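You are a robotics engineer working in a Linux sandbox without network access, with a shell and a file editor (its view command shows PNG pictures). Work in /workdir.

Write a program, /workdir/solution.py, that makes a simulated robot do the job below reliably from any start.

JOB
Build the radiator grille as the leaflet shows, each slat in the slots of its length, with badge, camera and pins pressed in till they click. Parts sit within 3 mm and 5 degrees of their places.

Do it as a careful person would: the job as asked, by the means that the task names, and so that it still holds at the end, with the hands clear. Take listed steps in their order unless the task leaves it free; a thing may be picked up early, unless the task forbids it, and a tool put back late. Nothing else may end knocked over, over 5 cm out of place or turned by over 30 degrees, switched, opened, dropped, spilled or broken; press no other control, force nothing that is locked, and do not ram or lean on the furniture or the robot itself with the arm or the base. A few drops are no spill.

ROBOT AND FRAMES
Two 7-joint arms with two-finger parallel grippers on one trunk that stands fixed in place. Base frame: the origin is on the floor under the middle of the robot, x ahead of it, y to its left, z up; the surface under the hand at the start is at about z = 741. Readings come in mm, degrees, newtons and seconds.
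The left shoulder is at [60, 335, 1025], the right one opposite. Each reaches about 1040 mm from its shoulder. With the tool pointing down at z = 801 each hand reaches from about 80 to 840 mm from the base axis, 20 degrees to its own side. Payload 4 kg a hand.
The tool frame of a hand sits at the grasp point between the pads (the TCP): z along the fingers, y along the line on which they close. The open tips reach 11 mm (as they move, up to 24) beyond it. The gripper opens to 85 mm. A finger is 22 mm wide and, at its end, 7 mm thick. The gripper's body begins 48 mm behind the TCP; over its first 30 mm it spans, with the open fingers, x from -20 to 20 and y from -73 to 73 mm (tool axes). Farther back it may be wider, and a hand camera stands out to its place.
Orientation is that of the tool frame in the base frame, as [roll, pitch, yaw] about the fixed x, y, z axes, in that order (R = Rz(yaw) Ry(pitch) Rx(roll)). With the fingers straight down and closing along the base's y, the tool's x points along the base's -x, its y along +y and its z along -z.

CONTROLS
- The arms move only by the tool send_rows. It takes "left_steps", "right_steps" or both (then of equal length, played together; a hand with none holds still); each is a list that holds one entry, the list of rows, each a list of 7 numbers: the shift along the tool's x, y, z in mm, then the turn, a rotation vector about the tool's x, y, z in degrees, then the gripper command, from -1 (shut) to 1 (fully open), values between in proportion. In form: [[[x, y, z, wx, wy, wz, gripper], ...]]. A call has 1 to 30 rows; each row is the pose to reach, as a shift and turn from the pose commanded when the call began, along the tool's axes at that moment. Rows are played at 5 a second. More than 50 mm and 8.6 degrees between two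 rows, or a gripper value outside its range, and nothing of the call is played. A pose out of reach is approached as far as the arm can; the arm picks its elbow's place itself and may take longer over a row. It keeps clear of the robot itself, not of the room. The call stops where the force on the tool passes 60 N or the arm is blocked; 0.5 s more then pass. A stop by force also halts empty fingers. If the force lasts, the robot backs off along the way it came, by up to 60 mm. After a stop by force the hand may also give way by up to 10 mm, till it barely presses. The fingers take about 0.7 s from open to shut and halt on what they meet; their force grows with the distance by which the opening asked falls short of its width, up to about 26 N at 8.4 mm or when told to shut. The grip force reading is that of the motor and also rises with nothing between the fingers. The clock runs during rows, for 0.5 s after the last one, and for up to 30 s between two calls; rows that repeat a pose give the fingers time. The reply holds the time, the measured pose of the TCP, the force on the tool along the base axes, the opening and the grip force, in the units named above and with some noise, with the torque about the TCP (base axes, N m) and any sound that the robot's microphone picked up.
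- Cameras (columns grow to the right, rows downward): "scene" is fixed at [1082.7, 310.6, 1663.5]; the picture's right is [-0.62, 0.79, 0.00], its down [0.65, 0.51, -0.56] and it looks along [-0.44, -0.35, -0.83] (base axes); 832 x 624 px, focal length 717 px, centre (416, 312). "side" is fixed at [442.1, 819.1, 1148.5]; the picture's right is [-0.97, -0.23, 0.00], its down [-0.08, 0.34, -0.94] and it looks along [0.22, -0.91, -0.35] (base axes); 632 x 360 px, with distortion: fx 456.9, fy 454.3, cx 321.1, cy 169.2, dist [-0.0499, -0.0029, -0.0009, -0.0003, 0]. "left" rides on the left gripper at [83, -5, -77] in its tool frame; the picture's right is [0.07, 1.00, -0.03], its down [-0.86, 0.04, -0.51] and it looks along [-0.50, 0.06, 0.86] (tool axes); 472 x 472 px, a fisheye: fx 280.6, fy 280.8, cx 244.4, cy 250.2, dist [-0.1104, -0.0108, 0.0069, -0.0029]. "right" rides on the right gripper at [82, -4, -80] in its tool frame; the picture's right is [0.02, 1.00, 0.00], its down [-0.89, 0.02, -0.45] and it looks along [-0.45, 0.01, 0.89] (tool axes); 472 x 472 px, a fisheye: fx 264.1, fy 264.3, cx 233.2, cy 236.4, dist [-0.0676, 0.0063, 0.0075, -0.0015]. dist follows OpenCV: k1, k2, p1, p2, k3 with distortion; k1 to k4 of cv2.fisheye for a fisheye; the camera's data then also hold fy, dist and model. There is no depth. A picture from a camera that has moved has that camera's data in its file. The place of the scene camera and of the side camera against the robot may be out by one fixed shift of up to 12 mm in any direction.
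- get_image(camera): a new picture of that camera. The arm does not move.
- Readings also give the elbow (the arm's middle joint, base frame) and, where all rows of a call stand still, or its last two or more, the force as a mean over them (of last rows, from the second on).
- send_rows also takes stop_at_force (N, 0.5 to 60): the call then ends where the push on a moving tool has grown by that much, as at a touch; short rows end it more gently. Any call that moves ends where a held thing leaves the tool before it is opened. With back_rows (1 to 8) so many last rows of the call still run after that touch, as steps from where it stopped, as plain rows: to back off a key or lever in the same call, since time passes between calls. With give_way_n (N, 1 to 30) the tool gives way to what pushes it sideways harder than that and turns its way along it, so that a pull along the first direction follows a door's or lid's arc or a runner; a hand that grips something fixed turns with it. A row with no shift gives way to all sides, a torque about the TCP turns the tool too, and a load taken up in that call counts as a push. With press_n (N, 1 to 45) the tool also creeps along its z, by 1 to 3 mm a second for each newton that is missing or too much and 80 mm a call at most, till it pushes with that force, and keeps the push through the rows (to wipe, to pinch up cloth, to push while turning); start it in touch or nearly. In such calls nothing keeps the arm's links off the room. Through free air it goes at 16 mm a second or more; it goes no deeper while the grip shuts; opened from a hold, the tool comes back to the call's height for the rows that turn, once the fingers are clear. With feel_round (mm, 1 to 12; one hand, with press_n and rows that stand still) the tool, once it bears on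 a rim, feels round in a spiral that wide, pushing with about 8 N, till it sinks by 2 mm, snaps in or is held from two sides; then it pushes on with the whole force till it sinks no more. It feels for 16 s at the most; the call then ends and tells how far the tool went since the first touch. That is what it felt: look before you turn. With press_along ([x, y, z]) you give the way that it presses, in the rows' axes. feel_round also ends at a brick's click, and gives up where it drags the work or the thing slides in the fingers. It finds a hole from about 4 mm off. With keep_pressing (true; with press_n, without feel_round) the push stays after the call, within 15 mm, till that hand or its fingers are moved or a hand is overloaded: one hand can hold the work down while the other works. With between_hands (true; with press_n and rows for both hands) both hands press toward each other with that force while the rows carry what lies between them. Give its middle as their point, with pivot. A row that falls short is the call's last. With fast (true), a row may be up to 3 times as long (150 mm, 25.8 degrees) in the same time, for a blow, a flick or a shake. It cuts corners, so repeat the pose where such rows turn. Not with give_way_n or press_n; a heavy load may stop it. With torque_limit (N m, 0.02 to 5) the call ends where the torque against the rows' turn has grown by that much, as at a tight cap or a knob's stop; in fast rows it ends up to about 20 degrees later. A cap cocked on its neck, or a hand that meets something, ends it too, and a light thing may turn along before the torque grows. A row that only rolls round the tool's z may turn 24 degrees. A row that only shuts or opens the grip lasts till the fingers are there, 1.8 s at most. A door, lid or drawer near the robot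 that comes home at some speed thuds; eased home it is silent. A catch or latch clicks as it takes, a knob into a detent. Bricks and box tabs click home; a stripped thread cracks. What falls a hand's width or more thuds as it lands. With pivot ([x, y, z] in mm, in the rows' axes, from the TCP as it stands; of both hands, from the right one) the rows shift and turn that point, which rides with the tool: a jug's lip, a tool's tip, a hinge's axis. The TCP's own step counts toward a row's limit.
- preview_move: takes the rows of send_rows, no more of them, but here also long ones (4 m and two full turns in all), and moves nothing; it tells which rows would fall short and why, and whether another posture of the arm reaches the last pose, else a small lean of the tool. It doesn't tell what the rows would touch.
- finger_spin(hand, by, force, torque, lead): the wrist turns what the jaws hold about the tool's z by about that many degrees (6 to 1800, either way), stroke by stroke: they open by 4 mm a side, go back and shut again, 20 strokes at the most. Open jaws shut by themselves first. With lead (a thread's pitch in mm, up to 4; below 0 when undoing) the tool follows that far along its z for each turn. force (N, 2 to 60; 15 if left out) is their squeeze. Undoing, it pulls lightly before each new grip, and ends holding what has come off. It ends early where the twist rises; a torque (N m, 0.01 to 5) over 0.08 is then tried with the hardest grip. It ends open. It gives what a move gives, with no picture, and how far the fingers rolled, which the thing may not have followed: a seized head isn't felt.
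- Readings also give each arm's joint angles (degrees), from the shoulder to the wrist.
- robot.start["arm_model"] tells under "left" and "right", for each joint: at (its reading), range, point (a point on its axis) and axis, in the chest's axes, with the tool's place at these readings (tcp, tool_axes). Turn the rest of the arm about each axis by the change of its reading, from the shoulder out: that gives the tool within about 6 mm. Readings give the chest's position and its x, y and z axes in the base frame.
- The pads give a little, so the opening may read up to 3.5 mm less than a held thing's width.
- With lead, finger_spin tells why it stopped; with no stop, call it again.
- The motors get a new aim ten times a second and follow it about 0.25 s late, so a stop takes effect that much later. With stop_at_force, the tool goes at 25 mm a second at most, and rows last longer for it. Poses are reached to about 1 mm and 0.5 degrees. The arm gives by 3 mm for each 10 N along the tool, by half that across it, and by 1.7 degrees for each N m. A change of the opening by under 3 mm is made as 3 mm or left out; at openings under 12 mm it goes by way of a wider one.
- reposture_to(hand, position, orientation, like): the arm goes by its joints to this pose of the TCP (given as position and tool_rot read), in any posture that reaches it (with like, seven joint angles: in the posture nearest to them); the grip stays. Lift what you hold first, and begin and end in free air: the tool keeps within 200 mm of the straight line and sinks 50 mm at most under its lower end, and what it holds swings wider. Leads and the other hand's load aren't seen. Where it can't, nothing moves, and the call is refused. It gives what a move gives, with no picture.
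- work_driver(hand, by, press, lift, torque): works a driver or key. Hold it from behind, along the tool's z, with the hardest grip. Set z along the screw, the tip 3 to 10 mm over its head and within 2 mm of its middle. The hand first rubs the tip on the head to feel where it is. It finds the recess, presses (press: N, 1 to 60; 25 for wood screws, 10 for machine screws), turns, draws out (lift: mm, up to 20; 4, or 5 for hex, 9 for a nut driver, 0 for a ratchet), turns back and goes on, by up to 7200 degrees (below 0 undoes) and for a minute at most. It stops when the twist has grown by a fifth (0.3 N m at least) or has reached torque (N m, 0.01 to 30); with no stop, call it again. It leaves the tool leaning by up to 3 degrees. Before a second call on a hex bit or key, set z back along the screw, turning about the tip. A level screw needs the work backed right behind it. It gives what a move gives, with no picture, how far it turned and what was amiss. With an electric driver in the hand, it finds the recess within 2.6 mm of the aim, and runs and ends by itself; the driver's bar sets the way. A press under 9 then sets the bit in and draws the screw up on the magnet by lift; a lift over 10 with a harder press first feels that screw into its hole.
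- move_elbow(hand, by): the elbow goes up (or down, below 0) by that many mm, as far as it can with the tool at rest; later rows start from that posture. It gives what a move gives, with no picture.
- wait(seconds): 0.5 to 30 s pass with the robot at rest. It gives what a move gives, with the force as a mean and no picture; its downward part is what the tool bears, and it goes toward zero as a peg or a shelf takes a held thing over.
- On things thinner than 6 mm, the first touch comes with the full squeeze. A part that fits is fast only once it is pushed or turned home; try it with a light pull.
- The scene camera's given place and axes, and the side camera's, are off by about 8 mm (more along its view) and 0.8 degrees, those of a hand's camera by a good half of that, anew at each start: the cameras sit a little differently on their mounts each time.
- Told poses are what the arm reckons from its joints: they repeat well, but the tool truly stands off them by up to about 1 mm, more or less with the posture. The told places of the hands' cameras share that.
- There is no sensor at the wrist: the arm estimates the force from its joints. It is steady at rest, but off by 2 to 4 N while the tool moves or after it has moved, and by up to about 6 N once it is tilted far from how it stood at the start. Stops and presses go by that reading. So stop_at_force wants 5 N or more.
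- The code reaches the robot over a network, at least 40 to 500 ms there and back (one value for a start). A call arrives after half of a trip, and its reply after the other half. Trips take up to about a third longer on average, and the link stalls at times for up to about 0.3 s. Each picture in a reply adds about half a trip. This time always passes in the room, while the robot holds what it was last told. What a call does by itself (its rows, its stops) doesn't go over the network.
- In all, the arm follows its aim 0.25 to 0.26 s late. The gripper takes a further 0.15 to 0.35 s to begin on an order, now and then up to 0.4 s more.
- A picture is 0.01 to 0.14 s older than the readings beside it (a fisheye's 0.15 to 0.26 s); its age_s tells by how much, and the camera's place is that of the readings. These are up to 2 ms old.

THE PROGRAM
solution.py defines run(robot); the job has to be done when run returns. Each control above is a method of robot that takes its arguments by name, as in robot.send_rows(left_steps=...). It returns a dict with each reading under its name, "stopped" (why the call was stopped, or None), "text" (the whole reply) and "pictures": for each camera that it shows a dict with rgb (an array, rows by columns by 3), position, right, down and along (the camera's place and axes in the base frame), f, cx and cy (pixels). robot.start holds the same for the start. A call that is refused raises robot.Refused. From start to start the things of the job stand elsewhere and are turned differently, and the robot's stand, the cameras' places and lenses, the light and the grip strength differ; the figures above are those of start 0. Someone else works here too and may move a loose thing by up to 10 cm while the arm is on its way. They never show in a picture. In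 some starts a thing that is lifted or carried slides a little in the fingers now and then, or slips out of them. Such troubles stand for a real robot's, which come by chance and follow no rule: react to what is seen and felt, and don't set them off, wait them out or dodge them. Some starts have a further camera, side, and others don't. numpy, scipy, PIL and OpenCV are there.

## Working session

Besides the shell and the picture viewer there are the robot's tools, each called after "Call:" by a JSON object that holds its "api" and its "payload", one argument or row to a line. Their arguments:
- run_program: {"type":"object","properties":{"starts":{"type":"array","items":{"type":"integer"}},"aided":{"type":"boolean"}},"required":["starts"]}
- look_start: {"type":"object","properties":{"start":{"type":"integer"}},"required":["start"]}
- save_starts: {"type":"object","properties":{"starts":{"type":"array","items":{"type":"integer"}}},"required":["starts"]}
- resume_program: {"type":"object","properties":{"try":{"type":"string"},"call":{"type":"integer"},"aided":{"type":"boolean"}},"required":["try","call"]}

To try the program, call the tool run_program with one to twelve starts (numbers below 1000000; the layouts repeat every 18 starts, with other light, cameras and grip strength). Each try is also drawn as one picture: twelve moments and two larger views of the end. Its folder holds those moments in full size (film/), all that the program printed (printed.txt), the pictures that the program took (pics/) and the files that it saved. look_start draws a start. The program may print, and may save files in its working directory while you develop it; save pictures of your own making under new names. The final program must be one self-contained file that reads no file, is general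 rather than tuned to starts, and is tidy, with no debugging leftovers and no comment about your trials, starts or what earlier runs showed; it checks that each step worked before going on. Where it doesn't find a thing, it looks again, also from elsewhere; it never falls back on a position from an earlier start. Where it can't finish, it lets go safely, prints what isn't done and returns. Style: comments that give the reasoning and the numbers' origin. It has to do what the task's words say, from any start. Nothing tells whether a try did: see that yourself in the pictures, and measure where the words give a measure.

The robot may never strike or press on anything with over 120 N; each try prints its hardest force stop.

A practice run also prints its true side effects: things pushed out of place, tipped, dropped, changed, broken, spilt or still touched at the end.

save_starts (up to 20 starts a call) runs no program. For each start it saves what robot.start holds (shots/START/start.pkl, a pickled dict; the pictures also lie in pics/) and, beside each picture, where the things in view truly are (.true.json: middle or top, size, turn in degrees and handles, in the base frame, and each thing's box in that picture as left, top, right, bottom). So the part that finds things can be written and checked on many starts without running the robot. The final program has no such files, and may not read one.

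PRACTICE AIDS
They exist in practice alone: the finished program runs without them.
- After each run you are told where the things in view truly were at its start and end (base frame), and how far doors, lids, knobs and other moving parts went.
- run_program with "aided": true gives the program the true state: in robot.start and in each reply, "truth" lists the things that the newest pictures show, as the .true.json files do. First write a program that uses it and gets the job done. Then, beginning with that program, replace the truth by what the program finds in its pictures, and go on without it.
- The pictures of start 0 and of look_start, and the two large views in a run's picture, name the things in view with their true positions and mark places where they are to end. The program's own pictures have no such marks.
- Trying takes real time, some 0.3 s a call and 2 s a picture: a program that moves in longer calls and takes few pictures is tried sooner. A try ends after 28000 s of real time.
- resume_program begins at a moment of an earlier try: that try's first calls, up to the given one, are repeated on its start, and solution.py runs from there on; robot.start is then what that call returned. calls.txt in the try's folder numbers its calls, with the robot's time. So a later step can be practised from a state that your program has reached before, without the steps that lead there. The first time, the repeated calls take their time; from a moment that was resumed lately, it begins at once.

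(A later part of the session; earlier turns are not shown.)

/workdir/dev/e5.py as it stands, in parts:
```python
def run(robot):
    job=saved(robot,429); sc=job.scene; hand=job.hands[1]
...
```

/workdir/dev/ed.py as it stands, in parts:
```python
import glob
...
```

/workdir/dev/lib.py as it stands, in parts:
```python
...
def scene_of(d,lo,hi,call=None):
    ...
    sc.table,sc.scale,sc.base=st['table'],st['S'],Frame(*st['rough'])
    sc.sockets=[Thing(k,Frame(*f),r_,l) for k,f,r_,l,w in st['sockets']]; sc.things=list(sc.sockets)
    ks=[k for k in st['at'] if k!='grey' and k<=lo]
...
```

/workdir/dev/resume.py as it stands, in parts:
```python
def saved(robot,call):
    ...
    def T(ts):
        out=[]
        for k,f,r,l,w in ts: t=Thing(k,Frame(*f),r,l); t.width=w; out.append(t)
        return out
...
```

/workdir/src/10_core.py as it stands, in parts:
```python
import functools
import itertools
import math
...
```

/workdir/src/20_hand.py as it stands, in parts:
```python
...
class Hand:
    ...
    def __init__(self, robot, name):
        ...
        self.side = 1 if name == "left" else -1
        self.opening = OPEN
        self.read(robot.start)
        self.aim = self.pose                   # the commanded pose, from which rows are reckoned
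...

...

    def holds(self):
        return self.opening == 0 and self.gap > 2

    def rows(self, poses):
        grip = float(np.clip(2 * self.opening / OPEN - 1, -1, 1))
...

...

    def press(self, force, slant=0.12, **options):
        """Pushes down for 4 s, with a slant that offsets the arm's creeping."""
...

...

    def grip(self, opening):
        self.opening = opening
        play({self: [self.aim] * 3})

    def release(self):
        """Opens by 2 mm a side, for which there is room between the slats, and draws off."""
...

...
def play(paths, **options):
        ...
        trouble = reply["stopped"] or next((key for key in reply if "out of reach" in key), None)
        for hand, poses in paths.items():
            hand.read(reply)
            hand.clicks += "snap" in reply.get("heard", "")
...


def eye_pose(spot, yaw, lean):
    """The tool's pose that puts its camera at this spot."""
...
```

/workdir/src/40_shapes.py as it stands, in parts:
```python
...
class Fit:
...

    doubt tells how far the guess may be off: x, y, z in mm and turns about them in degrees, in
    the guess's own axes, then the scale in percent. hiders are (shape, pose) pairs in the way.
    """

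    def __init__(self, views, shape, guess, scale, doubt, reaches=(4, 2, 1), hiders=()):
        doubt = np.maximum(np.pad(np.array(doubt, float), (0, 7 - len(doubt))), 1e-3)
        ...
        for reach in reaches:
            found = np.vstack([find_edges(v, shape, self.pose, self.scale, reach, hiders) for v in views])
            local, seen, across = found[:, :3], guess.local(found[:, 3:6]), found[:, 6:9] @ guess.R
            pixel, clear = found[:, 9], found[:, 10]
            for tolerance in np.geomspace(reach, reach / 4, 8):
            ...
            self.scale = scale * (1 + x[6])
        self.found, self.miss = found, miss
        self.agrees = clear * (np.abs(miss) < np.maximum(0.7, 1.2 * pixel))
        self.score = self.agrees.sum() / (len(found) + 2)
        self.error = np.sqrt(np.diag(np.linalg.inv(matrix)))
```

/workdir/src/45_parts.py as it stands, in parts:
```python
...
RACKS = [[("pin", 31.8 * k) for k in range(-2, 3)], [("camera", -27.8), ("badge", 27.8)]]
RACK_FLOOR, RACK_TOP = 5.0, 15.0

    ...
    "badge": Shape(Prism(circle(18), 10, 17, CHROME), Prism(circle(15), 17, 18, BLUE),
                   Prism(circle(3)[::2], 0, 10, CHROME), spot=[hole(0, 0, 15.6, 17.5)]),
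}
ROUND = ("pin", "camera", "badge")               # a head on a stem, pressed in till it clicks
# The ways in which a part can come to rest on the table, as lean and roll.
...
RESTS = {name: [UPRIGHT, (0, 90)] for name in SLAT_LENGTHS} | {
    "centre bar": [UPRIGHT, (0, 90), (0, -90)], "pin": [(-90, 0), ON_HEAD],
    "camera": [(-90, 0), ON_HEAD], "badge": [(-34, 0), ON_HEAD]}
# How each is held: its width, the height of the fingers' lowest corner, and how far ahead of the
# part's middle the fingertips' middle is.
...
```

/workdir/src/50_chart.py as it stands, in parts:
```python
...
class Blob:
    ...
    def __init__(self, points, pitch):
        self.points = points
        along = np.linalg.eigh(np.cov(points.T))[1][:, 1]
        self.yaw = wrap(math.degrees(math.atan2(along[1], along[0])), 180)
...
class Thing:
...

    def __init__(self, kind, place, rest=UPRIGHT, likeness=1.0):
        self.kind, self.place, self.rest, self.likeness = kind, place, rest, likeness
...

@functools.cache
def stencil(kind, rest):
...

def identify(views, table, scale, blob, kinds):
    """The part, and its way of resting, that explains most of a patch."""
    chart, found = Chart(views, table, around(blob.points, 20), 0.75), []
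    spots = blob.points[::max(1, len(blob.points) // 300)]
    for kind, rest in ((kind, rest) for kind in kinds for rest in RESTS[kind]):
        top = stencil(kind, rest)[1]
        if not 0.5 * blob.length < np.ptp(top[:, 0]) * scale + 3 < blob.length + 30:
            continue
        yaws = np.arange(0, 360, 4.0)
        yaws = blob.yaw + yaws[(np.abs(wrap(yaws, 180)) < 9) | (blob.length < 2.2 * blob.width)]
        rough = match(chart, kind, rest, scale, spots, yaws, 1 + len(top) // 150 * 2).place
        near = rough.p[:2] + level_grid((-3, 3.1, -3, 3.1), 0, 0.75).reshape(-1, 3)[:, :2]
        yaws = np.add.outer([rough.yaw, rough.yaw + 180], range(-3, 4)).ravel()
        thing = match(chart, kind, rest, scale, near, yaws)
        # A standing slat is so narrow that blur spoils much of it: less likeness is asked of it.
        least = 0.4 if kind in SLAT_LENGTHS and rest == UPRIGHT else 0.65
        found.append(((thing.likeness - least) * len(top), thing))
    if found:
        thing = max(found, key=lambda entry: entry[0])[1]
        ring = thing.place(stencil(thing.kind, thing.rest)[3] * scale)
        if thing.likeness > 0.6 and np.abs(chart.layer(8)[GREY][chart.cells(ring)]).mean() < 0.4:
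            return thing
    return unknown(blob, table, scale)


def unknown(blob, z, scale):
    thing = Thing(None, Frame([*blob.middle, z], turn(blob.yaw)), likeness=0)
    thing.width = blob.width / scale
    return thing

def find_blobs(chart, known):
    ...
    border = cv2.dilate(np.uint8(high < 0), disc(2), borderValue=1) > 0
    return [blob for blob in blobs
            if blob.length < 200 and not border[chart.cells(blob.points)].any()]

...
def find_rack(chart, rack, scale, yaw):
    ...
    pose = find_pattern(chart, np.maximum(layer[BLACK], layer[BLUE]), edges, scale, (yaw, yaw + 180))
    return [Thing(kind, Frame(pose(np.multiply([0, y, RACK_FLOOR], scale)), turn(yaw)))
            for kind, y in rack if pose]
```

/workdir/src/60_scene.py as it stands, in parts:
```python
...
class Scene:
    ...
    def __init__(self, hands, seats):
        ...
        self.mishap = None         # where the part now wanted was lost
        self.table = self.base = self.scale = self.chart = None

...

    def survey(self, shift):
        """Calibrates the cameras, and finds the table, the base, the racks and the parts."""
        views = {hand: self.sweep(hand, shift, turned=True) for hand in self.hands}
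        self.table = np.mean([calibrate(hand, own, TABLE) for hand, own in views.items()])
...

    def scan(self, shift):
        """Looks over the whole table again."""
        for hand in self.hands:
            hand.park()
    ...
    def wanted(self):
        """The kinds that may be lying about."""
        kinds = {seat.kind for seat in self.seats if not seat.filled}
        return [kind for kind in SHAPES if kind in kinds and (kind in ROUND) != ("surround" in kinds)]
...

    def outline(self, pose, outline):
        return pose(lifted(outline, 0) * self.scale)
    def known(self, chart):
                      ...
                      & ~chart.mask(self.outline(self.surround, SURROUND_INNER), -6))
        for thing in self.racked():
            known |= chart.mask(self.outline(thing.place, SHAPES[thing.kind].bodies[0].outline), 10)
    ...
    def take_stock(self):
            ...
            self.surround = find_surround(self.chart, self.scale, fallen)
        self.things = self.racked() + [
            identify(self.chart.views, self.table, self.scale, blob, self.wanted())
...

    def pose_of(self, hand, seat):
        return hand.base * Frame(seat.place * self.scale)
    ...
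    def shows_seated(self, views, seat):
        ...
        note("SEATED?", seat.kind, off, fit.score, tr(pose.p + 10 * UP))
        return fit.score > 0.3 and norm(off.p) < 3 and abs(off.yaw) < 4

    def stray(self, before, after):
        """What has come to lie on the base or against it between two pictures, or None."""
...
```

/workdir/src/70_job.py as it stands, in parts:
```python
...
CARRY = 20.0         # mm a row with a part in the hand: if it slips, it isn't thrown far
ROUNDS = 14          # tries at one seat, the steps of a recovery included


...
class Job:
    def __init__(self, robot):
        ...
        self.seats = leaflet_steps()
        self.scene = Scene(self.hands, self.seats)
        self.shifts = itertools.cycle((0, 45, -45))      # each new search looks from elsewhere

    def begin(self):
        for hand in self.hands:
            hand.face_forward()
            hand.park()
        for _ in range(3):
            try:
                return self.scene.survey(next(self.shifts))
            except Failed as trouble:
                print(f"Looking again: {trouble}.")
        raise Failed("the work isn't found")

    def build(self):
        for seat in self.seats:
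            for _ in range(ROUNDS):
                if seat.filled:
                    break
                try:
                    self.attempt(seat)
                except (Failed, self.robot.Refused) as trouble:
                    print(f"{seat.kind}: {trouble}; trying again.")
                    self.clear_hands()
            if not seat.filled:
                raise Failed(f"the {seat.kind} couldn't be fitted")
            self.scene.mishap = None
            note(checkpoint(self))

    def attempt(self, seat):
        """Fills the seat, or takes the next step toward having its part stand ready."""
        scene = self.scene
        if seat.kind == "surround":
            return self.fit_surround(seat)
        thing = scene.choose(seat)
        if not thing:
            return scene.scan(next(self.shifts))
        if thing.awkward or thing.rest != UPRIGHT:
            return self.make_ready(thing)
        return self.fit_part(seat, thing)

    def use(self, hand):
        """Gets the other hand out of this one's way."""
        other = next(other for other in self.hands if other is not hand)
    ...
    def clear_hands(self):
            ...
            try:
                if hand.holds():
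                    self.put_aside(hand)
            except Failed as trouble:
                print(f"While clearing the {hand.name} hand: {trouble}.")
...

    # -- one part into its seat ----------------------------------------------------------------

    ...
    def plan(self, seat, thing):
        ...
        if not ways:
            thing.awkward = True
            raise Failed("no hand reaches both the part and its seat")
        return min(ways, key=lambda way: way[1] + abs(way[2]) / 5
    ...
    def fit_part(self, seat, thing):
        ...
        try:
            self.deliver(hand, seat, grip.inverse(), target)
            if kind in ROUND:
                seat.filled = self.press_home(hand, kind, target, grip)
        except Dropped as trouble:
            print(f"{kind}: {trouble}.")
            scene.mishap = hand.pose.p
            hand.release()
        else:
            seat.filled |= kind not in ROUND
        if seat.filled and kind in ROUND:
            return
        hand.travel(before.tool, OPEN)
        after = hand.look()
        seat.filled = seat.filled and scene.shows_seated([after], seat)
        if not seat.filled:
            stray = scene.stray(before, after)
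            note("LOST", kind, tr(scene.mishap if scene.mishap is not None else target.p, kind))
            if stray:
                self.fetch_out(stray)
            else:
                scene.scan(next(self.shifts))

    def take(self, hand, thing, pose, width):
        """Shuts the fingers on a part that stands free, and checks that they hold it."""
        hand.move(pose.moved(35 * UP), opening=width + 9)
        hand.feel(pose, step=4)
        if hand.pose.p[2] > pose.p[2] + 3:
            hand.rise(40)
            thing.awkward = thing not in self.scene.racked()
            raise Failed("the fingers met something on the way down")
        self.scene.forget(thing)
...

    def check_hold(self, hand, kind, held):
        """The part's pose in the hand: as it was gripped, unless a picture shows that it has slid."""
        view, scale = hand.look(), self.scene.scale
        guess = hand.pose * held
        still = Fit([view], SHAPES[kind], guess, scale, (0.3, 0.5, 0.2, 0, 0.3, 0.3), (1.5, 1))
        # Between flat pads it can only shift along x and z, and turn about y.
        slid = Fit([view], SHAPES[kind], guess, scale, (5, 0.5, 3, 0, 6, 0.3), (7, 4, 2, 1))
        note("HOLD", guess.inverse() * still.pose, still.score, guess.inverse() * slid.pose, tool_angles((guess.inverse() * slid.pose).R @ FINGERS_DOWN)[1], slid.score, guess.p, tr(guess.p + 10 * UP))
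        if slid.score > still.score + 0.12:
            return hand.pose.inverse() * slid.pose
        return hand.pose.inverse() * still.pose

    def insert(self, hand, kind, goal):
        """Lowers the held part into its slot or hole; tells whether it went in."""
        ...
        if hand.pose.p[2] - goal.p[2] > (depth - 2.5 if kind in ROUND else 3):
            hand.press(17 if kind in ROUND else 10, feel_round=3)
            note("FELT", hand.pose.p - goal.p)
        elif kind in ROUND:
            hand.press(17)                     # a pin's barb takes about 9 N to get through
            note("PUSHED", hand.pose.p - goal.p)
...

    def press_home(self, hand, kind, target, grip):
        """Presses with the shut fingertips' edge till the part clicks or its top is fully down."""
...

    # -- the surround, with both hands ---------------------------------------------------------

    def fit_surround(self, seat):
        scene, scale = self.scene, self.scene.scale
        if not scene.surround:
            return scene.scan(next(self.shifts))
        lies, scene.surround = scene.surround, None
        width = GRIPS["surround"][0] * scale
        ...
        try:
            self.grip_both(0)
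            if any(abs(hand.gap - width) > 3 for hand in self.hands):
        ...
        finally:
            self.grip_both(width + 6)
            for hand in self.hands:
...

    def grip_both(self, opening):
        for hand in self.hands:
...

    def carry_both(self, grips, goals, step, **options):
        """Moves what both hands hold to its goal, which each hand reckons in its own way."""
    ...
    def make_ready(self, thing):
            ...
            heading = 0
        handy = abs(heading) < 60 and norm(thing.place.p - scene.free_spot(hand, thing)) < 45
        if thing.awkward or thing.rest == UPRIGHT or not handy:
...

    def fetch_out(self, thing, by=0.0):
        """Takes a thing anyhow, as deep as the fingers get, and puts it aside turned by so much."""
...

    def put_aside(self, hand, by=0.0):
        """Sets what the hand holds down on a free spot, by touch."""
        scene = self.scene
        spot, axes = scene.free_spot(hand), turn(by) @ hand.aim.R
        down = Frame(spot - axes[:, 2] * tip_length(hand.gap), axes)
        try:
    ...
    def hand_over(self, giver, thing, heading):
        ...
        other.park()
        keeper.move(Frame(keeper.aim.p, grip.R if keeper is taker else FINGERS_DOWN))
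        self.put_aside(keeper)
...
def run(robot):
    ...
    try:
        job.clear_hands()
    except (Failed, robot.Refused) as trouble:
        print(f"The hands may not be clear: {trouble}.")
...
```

View /workdir/v/a.png

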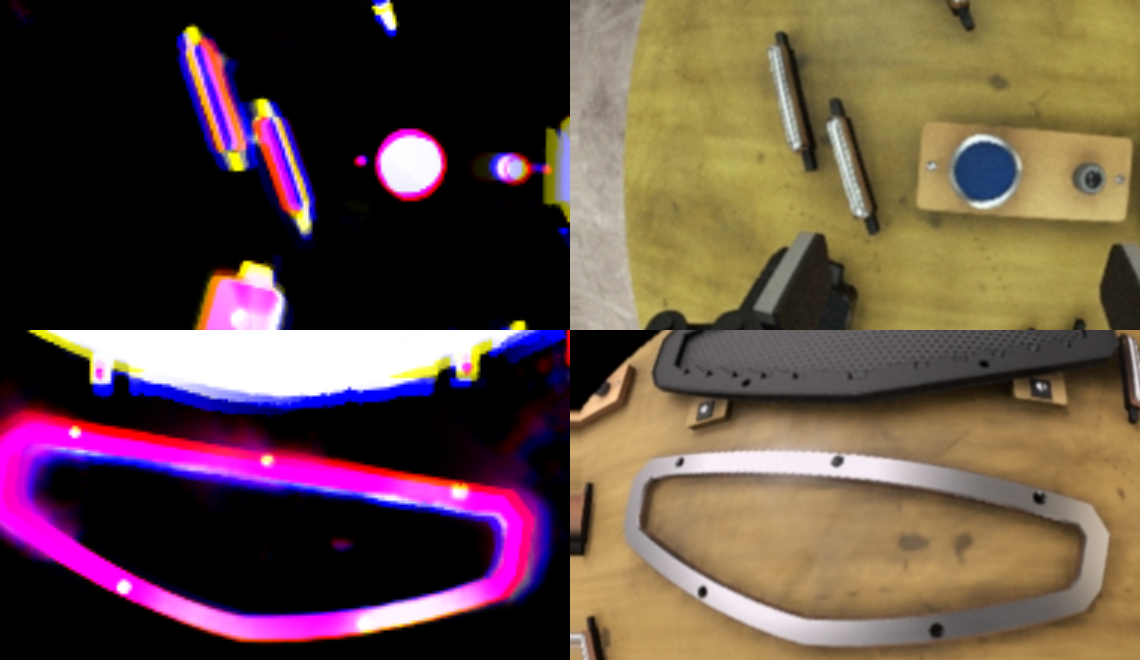

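```bash
cd /workdir && cat > /tmp/e.py <<'E'
import sys; sys.path.insert(0,'dev')
from ed import *
# ---- hand
rep('''        self.opening = OPEN
''','''        self.opening, self.holds = OPEN, False
''')
between('''    def holds(self):''','''    def rows(self''','')
rep("def press(self, force, slant=0.12, **options):","def press(self, force, slant, **options):")
between('''    def grip(self, opening):''','''    def release''','''    def grip(self, opening):
        grip_with([self], opening)

''')
between('''        for hand, poses in paths.items():
            hand.read(reply)''','''def eye_pose''','''        holders = [hand for hand in paths if hand.holds]
        for hand, poses in paths.items():
            hand.read(reply)
            hand.clicks += "snap" in reply.get("heard", "")
            # The tool lands about 0.3 mm from its aim by chance; only more tells of a new aim.
            astray = trouble or norm(hand.pose.p - poses[last - 1].p) > 4
            hand.aim = blend(poses[last - 1], hand.pose, 1.0 if astray else 0.25)
            if hand.gap < 2 or (trouble and "left the tool" in trouble and f"{hand.name} hand" in trouble):
                hand.holds = False
        if not all(hand.holds for hand in holders):
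            raise Dropped("it slipped out of the fingers")
        if trouble:
            return trouble
    return None


def grip_with(hands, opening):
    for hand in hands:
        hand.opening, hand.holds = opening, False
    play({hand: [hand.aim] * 3 for hand in hands})
    for hand in hands:
        hand.holds = opening == 0 and hand.gap > 2


''')
# ---- fit of a resting shape
rep('''    the guess's own axes, then the scale in percent. hiders are (shape, pose) pairs in the way.
''','''    the guess's own axes, then the scale in percent. hiders are (shape, pose) pairs in the way.
    resting is the shape's pose within the fitted frame, for a part that has fallen over.
''')
rep("reaches=(4, 2, 1), hiders=()):","reaches=(4, 2, 1), hiders=(),\n                 resting=Frame([0, 0, 0])):")
between('''            found = np.vstack([find_edges''','''            pixel, clear = found''','''            pose = self.pose * Frame(resting.p * self.scale, resting.R)
            found = np.vstack([find_edges(v, shape, pose, self.scale, reach, hiders) for v in views])
            local, seen = resting(found[:, :3]), guess.local(found[:, 3:6])
            across = found[:, 6:9] @ guess.R
''')
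between('''        self.found, self.miss''','''

''','''        agrees = clear * (np.abs(miss) < np.maximum(0.7, 1.2 * pixel))
        self.score = agrees.sum() / (len(found) + 2)''')
rep('''Prism(circle(3)[::2], 0, 10, CHROME), spot=[hole(0, 0, 15.6, 17.5)]),''','''Prism(circle(3)[::2], 0, 10, CHROME),
                   shine=[rim(circle(17.7), 11, -UP)], spot=[hole(0, 0, 15.6, 17.5)]),''')
between('''    "centre bar": [UPRIGHT, (0, 90)''','''# How each is held''','''    "centre bar": [UPRIGHT, (0, 90), (0, -90)], "pin": [UPRIGHT, (-90, 0), ON_HEAD],
    "camera": [UPRIGHT, (-90, 0), ON_HEAD], "badge": [UPRIGHT, (-34, 0), ON_HEAD]}
''')
# ---- chart
between('''    def __init__(self, kind, place, rest=UPRIGHT, likeness=1.0):''','''@functools.cache''','''    def __init__(self, kind, place, rest=UPRIGHT, likeness=1.0, sure=False):
        self.kind, self.place, self.rest, self.likeness = kind, place, rest, likeness
        self.sure = sure           # seen from close by, or in its rack
        self.awkward = not kind    # has to be moved to a free spot first
        self.width = np.ptp(stencil(kind, rest)[1][:, 1]) if kind else 0

    @property
    def on_stem(self):
        return self.kind in ROUND and self.rest == UPRIGHT and self.sure


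''')
between('''def identify(''','''def unknown''','''def identify(views, table, scale, blob, kinds):
    """The parts, and their ways of resting, that explain a patch."""
    chart, found = Chart(views, table, around(blob.points, 40), 0.75), []
    spots = blob.points[::max(1, len(blob.points) // 300)]
    slender = blob.width < min(30, blob.length / 2.2)
    for kind, rest in ((kind, rest) for kind in kinds for rest in RESTS[kind]):
        top = stencil(kind, rest)[1]
        yaws = [blob.yaw + by for by in range(0, 360, 4) if abs(wrap(by, 180)) < 9 or not slender]
        rough = match(chart, kind, rest, scale, spots, yaws, 1 + len(top) // 150 * 2).place
        near = rough.p[:2] + level_grid((-3, 3.1, -3, 3.1), 0, 0.75).reshape(-1, 3)[:, :2]
        yaws = np.add.outer([rough.yaw, rough.yaw + 180], range(-3, 4)).ravel()
        thing = match(chart, kind, rest, scale, near, yaws)
        # A standing slat is so narrow that blur spoils much of it: less likeness is asked of it.
        least = 0.4 if kind in SLAT_LENGTHS and rest == UPRIGHT else 0.65
        found.append(((thing.likeness - least) * len(top), thing))
    thing = max(found, key=lambda entry: entry[0])[1]
    _, top, _, ring = stencil(thing.kind, thing.rest)
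    crowded = np.abs(chart.layer(8)[GREY][chart.cells(thing.place(ring * scale))]).mean() > 0.4
    if thing.likeness < 0.6 or crowded:
        return [unknown(blob, table, scale)]
    # Seen aslant, a part smears by up to 12 mm. What lies farther out is a neighbour.
    local = thing.place.local(lifted(blob.points, table))
    rest = blob.points[(np.abs(local) > np.abs(top).max(0) * scale + 12).any(1)]
    if len(rest) * blob.pitch ** 2 < 250:
        return [thing]
    return [thing, *identify(views, table, scale, Blob(rest, blob.pitch), kinds)]


''')
rep("        self.points = points\n","        self.points, self.pitch = points, pitch\n")
rep('''    return [blob for blob in blobs
            if blob.length < 200 and not border[chart.cells(blob.points)].any()]''','''    # Glare, knots and the fringes of known things are nowhere as plain as a part is.
    return [blob for blob in blobs if not border[chart.cells(blob.points)].any() and blob.length < 300
            and np.sum(low[chart.cells(blob.points)] > 0.85) * chart.pitch ** 2 > 40]''')
rep('''    return [Thing(kind, Frame(pose(np.multiply([0, y, RACK_FLOOR], scale)), turn(yaw)))''','''    return [Thing(kind, Frame(pose(np.multiply([0, y, RACK_FLOOR], scale)), turn(yaw)), sure=True)''')
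rep("RACK_FLOOR, RACK_TOP = 5.0, 15.0","RACK_FLOOR = 5.0")
# ---- scene
rep('''        self.table = self.base = self.scale''','''        self.scans = 0             # searches for the part now wanted
        self.shifts = itertools.cycle((0, 45, -45))      # each search looks from elsewhere
        self.table = self.base = self.scale''')
rep('''    def survey(self, shift):
        """Calibrates the cameras, and finds the table, the base, the racks and the parts."""
''','''    def survey(self):
        """Calibrates the cameras, and finds the table, the base, the racks and the parts."""
        shift = next(self.shifts)
''')
rep('''    def scan(self, shift):
        """Looks over the whole table again."""
''','''    def scan(self):
        """Looks over the whole table again."""
        shift = next(self.shifts)
        self.scans += 1
''')
between('''        kinds = {seat.kind for seat in self.seats if not seat.filled}''','''    def outline(self''','''        kinds = [seat.kind for seat in self.seats if not seat.filled]
        if kinds[0] in ROUND:
            return kinds[:1]
        return [kind for kind in SHAPES if kind in kinds and kind not in ROUND]

    def on_stems(self):
        return [thing for thing in self.things if thing.on_stem]

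''')
rep("for thing in self.racked():","for thing in self.on_stems():")
between('''        self.things = self.racked() + [''','''    def pose_of''','''        self.things = self.on_stems() + self.things_in(self.chart)
        note("stock", [(t.kind, t.rest[0] + t.rest[1], *t.place.p[:2].round().tolist(), round(float(t.likeness), 2)) for t in self.things if not t.on_stem])

    def things_in(self, chart, near=None):
        blobs = [blob for blob in find_blobs(chart, self.known(chart)) if blob.middle[0] < FARTHEST
                 and (near is None or norm(blob.points - near[:2]).min() < 50)]
        return [thing for blob in blobs if self.wanted()
                for thing in identify(chart.views, self.table, self.scale, blob, self.wanted())]

    def choose(self, seat):
        """The part for a seat; failing that, what may yet turn out to be it; or None."""
        goal = self.base(seat.gate * self.scale) if self.mishap is None else self.mishap

        def doubt(thing):
            distance = norm((thing.place.p - goal)[:2])
            if thing.kind == seat.kind:
                return distance + 1000 * max(0, 0.75 - thing.likeness)
            near = self.mishap is not None and distance < 130
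            if (near or self.scans > 1) and not (thing.kind and thing.sure):
                return distance + (3000 if thing.kind else 2000)
            return math.inf

        best = min(self.things, key=doubt, default=None)
        return best if best and doubt(best) < math.inf else None

    def forget(self, thing):
        self.things = [other for other in self.things if norm(other.place.p - thing.place.p) > 8]

    def inspect(self, hand, thing, yaw=0.0, lean=15.0):
        """Replaces what is known of a thing by what a close picture shows at its place."""
        self.forget(thing)
        spot = thing.place.p
        view = hand.look_at(spot, yaw, lean)
        if thing.on_stem:
            fit = Fit([view], SHAPES[thing.kind], thing.place, self.scale, (3, 3))
            seen = Thing(thing.kind, fit.pose, likeness=fit.score) if fit.score > 0.4 else None
        else:
            found = self.things_in(Chart([view], self.table, around([spot], 130), 1), spot)
            seen = min(found, key=lambda other: norm(other.place.p - spot), default=None)
            if seen and self.wanted()[0] in ROUND:
                seen = self.trace_round(view, seen)
            elif seen and seen.kind and seen.rest == UPRIGHT:
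                seen = self.trace_strip(view, seen)
        if not seen:
            raise Failed("it isn't where it was")
        seen.sure = True
        self.forget(seen)
        self.things.append(seen)
        note("INSPECT", thing.kind, "->", seen.kind, seen.rest, seen.place, seen.likeness, tr(seen.place.p))
        return seen

    def trace_strip(self, view, thing):
        """A standing slat or bar by its edges. The bar's tabs differ, so both ways round count."""
        fits = [Fit([view], SHAPES[thing.kind], thing.place * Frame([0, 0, 0], turn(half)),
                    self.scale, (3, 3, 0, 0, 0, 3)) for half in (0, 180)]
        fit = max(fits, key=lambda fit: fit.score if thing.kind == "centre bar" else fit.pose.R[0, 0])
        thing.place, thing.awkward = fit.pose, fit.score < 0.55
        note("fit", fit.score)
        return thing

    def trace_round(self, view, thing):
        """A round part out of its rack. It takes a slanting view to tell which end is up."""
        hand, kind, spot = view.hand, self.wanted()[0], thing.place.p
        views = [view, hand.look_from(spot + [-20, 110 * hand.side, 180], 0, 20)]
        fits = [(Fit(views, SHAPES[kind], Frame(spot, turn(self.base.yaw + by)), self.scale,
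                     (4, 4, 4, 0, 0, 15 if rest[0] else 0), (5, 3, 2, 1),
                     resting=stencil(kind, rest)[0]), rest)
                for rest in RESTS[kind] for by in range(0, 360, 30 if rest[0] else 360)]
        fit, rest = max(fits, key=lambda entry: entry[0].score)
        note("round", [(r, round(max(f.score for f, q in fits if q == r), 2)) for r in RESTS[kind]])
        thing.awkward = True
        return Thing(kind, fit.pose, rest, fit.score) if fit.score > 0.45 else thing

''')
rep('''        return fit.score > 0.3 and norm(off.p) < 3 and abs(off.yaw) < 4''','''        return fit.score > 0.5 and norm(off.p) < 2 and abs(off.yaw) < 3''')
rep('''    def stray(self, before''','''    def shows_in_hole(self, view, seat):
        """Whether a round part stands at its seat, however deep."""
        pose = self.pose_of(view.hand, seat)
        fit = Fit([view], SHAPES[seat.kind], pose.moved(5 * UP), self.scale, (2, 2, 4), (3, 2, 1))
        note("IN HOLE?", fit.pose.p - pose.p, fit.score)
        return fit.score > 0.4 and norm((fit.pose.p - pose.p)[:2]) < 3

    def stray(self, before''') if 0 else None
# ---- job
between('''        self.shifts = itertools.cycle((0, 45, -45))      # each new''','''    def use(self''','''
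    def begin(self):
        for hand in self.hands:
            hand.face_forward()
            hand.park()
        for _ in range(3):
            try:
                return self.scene.survey()
            except Failed as trouble:
                print(f"Looking again: {trouble}.")
        raise Failed("the work isn't found")

    def build(self):
        tries = collections.Counter()
        while seat := next((seat for seat in self.seats if not seat.filled), None):
            tries[seat] += 1
            if tries[seat] > ROUNDS or self.scene.scans > SCANS:
                raise Failed(f"the {seat.kind} couldn't be fitted")
            try:
                self.attempt(seat)
            except (Failed, self.robot.Refused) as trouble:
                print(f"{seat.kind}: {trouble}; trying again.")
                self.clear_hands()
            if seat.filled:
                self.scene.mishap, self.scene.scans = None, 0
                note(checkpoint(self))

    def attempt(self, seat):
        """Fills the seat, or takes the next step toward having its part stand ready."""
        scene = self.scene
        thing = scene.surround if seat.kind == "surround" else scene.choose(seat)
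        if not thing:
            scene.scan()
        elif seat.kind == "surround":
            self.fit_surround(seat)
        elif thing.awkward or thing.rest != UPRIGHT or thing.kind != seat.kind:
            self.make_ready(thing)
        else:
            self.fit_part(seat, thing)

''')
rep("import functools\n","import collections\nimport functools\n")
rep('''ROUNDS = 14          # tries at one seat, the steps of a recovery included
''','''ROUNDS = 30          # tries at one seat, the steps of a recovery included
SCANS = 8            # searches of the whole table for one part
''')
between('''            try:
                if hand.holds():''','''    # -- one part''','''            try:
                if hand.holds:
                    self.use(hand)
                    self.put_aside(hand, hand.aim.R)
            except (Failed, self.robot.Refused) as trouble:
                print(f"While clearing the {hand.name} hand: {trouble}.")
        for hand in self.hands:
            try:
                if hand.opening == 0:
                    hand.release()
                hand.park()
            except (Failed, self.robot.Refused) as trouble:
                print(f"While parking the {hand.name} hand: {trouble}.")

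''')
between('''        try:
            self.deliver(hand, seat, grip.inverse(), target)''','''    def take(self''','''        try:
            self.deliver(hand, seat, grip.inverse(), target)
            scene.mishap = None
        except Dropped as trouble:
            print(f"{kind}: {trouble}.")
            scene.mishap = hand.pose.p
            hand.release()
        arrived = norm((hand.pose.p - (target * grip).p)[:2]) < 10
        if kind in ROUND and arrived and self.press_home(hand, kind, target):
            seat.filled = True
            return
        hand.travel(before.tool, OPEN)
        after = hand.look()
        if kind not in ROUND and arrived and self.is_seated(after, seat):
            seat.filled = True
            return
        if scene.mishap is None:
            scene.mishap = target.p
        stray = scene.stray(before, after)
        note("LOST", kind, tr(scene.mishap, kind))
        if not stray:
            return scene.scan()
        self.disturbed = True
        self.fetch_out(stray)

''')
rep("            thing.awkward = thing not in self.scene.racked()\n","            thing.awkward = True\n")
between('''    def check_hold(self''','''    def insert(self''','''    def check_hold(self, hand, kind, held):
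        """The part's pose in the hand, by a picture. Between flat pads it slides along x and z."""
        view = hand.look()
        guess = hand.pose * held
        still, slid = (Fit([view], SHAPES[kind], guess, self.scene.scale, doubt, reaches)
                       for doubt, reaches in (((0.3, 0.5, 0.2, 0, 0, 0.3), (1.5, 1)),
                                              ((3, 0.5, 2, 0, 0, 0.3), (5, 3, 1.5, 1))))
        note("HOLD", guess.inverse() * still.pose, still.score, guess.inverse() * slid.pose, 0, slid.score, guess.p, tr(guess.p + 10 * UP))
        return hand.pose.inverse() * (slid if slid.score > still.score + 0.1 else still).pose

''')
rep("hand.press(17 if kind in ROUND else 10, feel_round=3)","hand.press(17 if kind in ROUND else 10, 0.1, feel_round=3)")
rep("hand.press(17)     ","hand.press(17, 0.15)")
between('''    def press_home(self''','''    # -- the surround''','''    def probe(self, hand, spot):
        """Comes down on a spot with the shut fingertips' edge; returns how far above it they stop."""
        poses = (Frame(spot, tool_axes(hand.base.yaw, lean)) * Frame([PAD_HALF - 1, 0, -TIP])
                 for lean in LEANS)
        pose = next((pose for pose in poses if hand.reaches(pose)), None)
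        if not pose:
            raise Failed("a seat is out of reach")
        hand.move(pose.moved(35 * UP), opening=0)
        hand.move(pose.moved(18 * UP), step=10)
        hand.feel(pose.moved(-8 * UP))
        note("PROBE", "x", hand.pose.p[2] - pose.p[2])
        return hand.pose.p[2] - pose.p[2]

    def press_home(self, hand, kind, target):
        """Presses ever harder till the part has clicked and its top is down where it belongs."""
        crown, pressed = target([0, 0, tallness(kind) * self.scene.scale]), False
        for _ in range(5):
            proud = self.probe(hand, crown)
            home = abs(proud) < 2 and (hand.clicked or pressed)
            if not home and -2 < proud < 16:
                # A slant of 0.3 leaves no side force, so the fingertips don't slide off the head.
                for force in (15, 25, 33, 40, 45):
                    hand.press(force, 0.3 if force > 15 else 0.2, keep_pressing=True)
                    note("PRESS", force, hand.pose([1 - PAD_HALF, 0, TIP]) - crown, hand.force)
                    if hand.clicked and (force >= 25 or not pressed):
                        break
                if pressed and not hand.clicked:
                    hand.rise(3)
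                    hand.feel(hand.aim.moved(60 * unit(0.25 * hand.inward() - UP)), 52, 2.5)
                pressed = True
            hand.rise(35)
            if home or not -2 < proud < 16:
                return home
        return False

    def is_seated(self, view, seat):
        """Judges a slat or the bar by a picture or, if glare spoils that, by touching both ends."""
        if self.scene.shows_seated([view], seat):
            return True
        hand, scale = view.hand, self.scene.scale
        end = SHAPES[seat.kind].edges[:, 0, 0].max() - 17
        for x in (end, -end):
            spot = np.multiply([x, 0, CRESTS[seat.kind]], scale)
            proud = self.probe(hand, self.scene.pose_of(hand, seat)(spot))
            hand.rise(35)
            if abs(proud) > 2:
                return False
        return True

    def audit(self):
        """After fishing a part out of the grille: are the others still in their seats?"""
        scene, self.disturbed = self.scene, False
        for seat in self.seats:
            if seat.filled and seat.kind in CRESTS:
                hand = self.nearest_hand(scene.base(seat.place))
                pose = scene.pose_of(hand, seat)
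                if not self.is_seated(hand.look_at(pose.p + 5 * UP, pose.yaw), seat):
                    seat.filled, self.disturbed, scene.mishap = False, True, pose.p
                    return self.fetch_out(Thing(seat.kind, pose))

''')
rep('''        if not thing:
            scene.scan()
''','''        if seat.kind == "surround" and self.disturbed:
            self.audit()
        elif not thing:
            scene.scan()
''')
rep('''        self.scene = Scene(self.hands, self.seats)
''','''        self.scene = Scene(self.hands, self.seats)
        self.disturbed = False     # fingers have been among the seated slats
''')
rep('''ROUND = ("pin"''','''CRESTS = {name: 23.0 for name in SLAT_LENGTHS} | {"centre bar": BAR_TOP}     # heights by touch
ROUND = ("pin"''')
rep('''        if not scene.surround:
            return scene.scan(next(self.shifts))
''','')
rep("self.grip_both(0)","grip_with(self.hands, 0)")
rep("self.grip_both(width + 6)","grip_with(self.hands, width + 6)")
between("    def grip_both(self","    def carry_both","")
rep("                if hand.holds():\n                    hand.feel","                if hand.holds:\n                    hand.feel")
between('''        handy = abs(heading)''','''    def fetch_out''','''        handy = abs(heading) < 30 and norm(thing.place.p - scene.free_spot(hand, thing)) < 45
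        if thing.awkward or thing.rest == UPRIGHT or not handy:
            self.fetch_out(thing, -heading if thing.kind else 0)
        elif thing.kind in ROUND:
            self.stand_up(hand, thing, heading)
        else:
            self.hand_over(hand, thing, heading)

''')
rep('''            if hand.holds():
                scene.forget(thing)
                return self.put_aside(hand, np.clip(wrap(yaw + by), -135, 135) - yaw)''','''            if hand.holds:
                scene.forget(thing)
                by = np.clip(wrap(yaw + by), -135, 135) - yaw
                return self.put_aside(hand, turn(by) @ pose.R)''')
rep('''    def put_aside(self, hand, by=0.0):
        """Sets what the hand holds down on a free spot, by touch."""
        scene = self.scene
        spot, axes = scene.free_spot(hand), turn(by) @ hand.aim.R
''','''    def put_aside(self, hand, axes):
        """Turns the tool to these axes and sets what it holds down on a free spot, by touch."""
        scene = self.scene
        spot = scene.free_spot(hand)
''')
between('''        keeper.move(Frame(keeper.aim.p''','''def run(robot)''','''        self.put_aside(keeper, grip.R if keeper is taker else FINGERS_DOWN)

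    def stand_up(self, hand, thing, heading):
        """Swings a fallen round part onto its stem, or from its head onto its side.

        The hand takes the head from beyond it, leaning back as far as its camera clears the table.
        Swung forward it lies nearly flat, which the arm reaches only from the side.
        """
        tilt, ahead = (98, -8) if thing.rest == ON_HEAD else (-thing.rest[0], 3)
        width = GRIPS[thing.kind][0] * self.scene.scale
        pose = pinch(width, 1, ahead, -28, heading).moved(thing.place.at_height(self.scene.table).p)
        self.take(hand, thing, pose, width)
        self.put_aside(hand, tool_axes(-70 * hand.side, tilt - 28))


''')
between('''    try:
        job.clear_hands()''','''    missing =''','''    job.clear_hands()
''')
E
python /tmp/e.py; sed -i 's/t=Thing(k,Frame(\*f),r,l); t.width=w/t=Thing(k,Frame(*f),r,l,k in ROUND); t.width=w/' dev/resume.py; sed -i 's/Thing(k,Frame(\*f),r_,l)/Thing(k,Frame(*f),r_,l,k in ROUND)/g' dev/lib.py; python dev/build.py
cat > /tmp/a.py <<'E'
import sys; sys.path.insert(0,'dev')
from lib import *
for d in ('019_start11','019_start2'):
    sc=scene_of(d,1,52); t=time.time(); sc.take_stock(); note(time.time()-t)
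E
python /tmp/a.py | grep -v -E "pattern|surround" | sed "s/ slat//g; s/\.0,/,/g; s/, 0,/,/g"
```

```text
[0] stock [('short', 522, -413, 0.82), ('longest', 543, -372, 0.8), ('shortest', 530, -318, 0.83), ('longest', 569, 172, 0.86), ('long', 568, 217, 0.82), ('short', 562, -452, 0.8), ('centre bar', 604, 356, 0.99), ('long', 773, 370, 0.84), ('medium', 727, 324, 0.89), ('medium', 778, -520, 0.86), ('shortest', 850, 266, 0.82)]
[0] 22.65
[0] stock [('shortest', 456, 181, 0.74), ('long', 497, -356, 0.8), ('centre bar', 513, 344, 0.98), ('medium', 523, -450, 0.82), ('short', 577, 206, 0.76), ('long', 599, 243, 0.75), ('longest', 609, 323, 0.76), ('medium', 653, -335, 0.86), ('short', 648, 388, 0.81), ('longest', 665, -257, 0.64), ('shortest', 819, -484, 0.83)]
[0] 15.72Traceback (most recent call last):
  File "/workdir/dev/build.py", line 16, in <module>
    from lint import lint; lint(s,a=='final'); open('/workdir/solution.py','w').write(s); print(len(s.splitlines()),'lines')
                           ~~~~^^^^^^^^^^^^^^
  File "/workdir/dev/lint.py", line 31, in lint
    assert not bad,bad
           ^^^^^^^
AssertionError: ['attr line 1471 clicked', 'attr line 1477 clicked', 'attr line 1479 clicked']
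```

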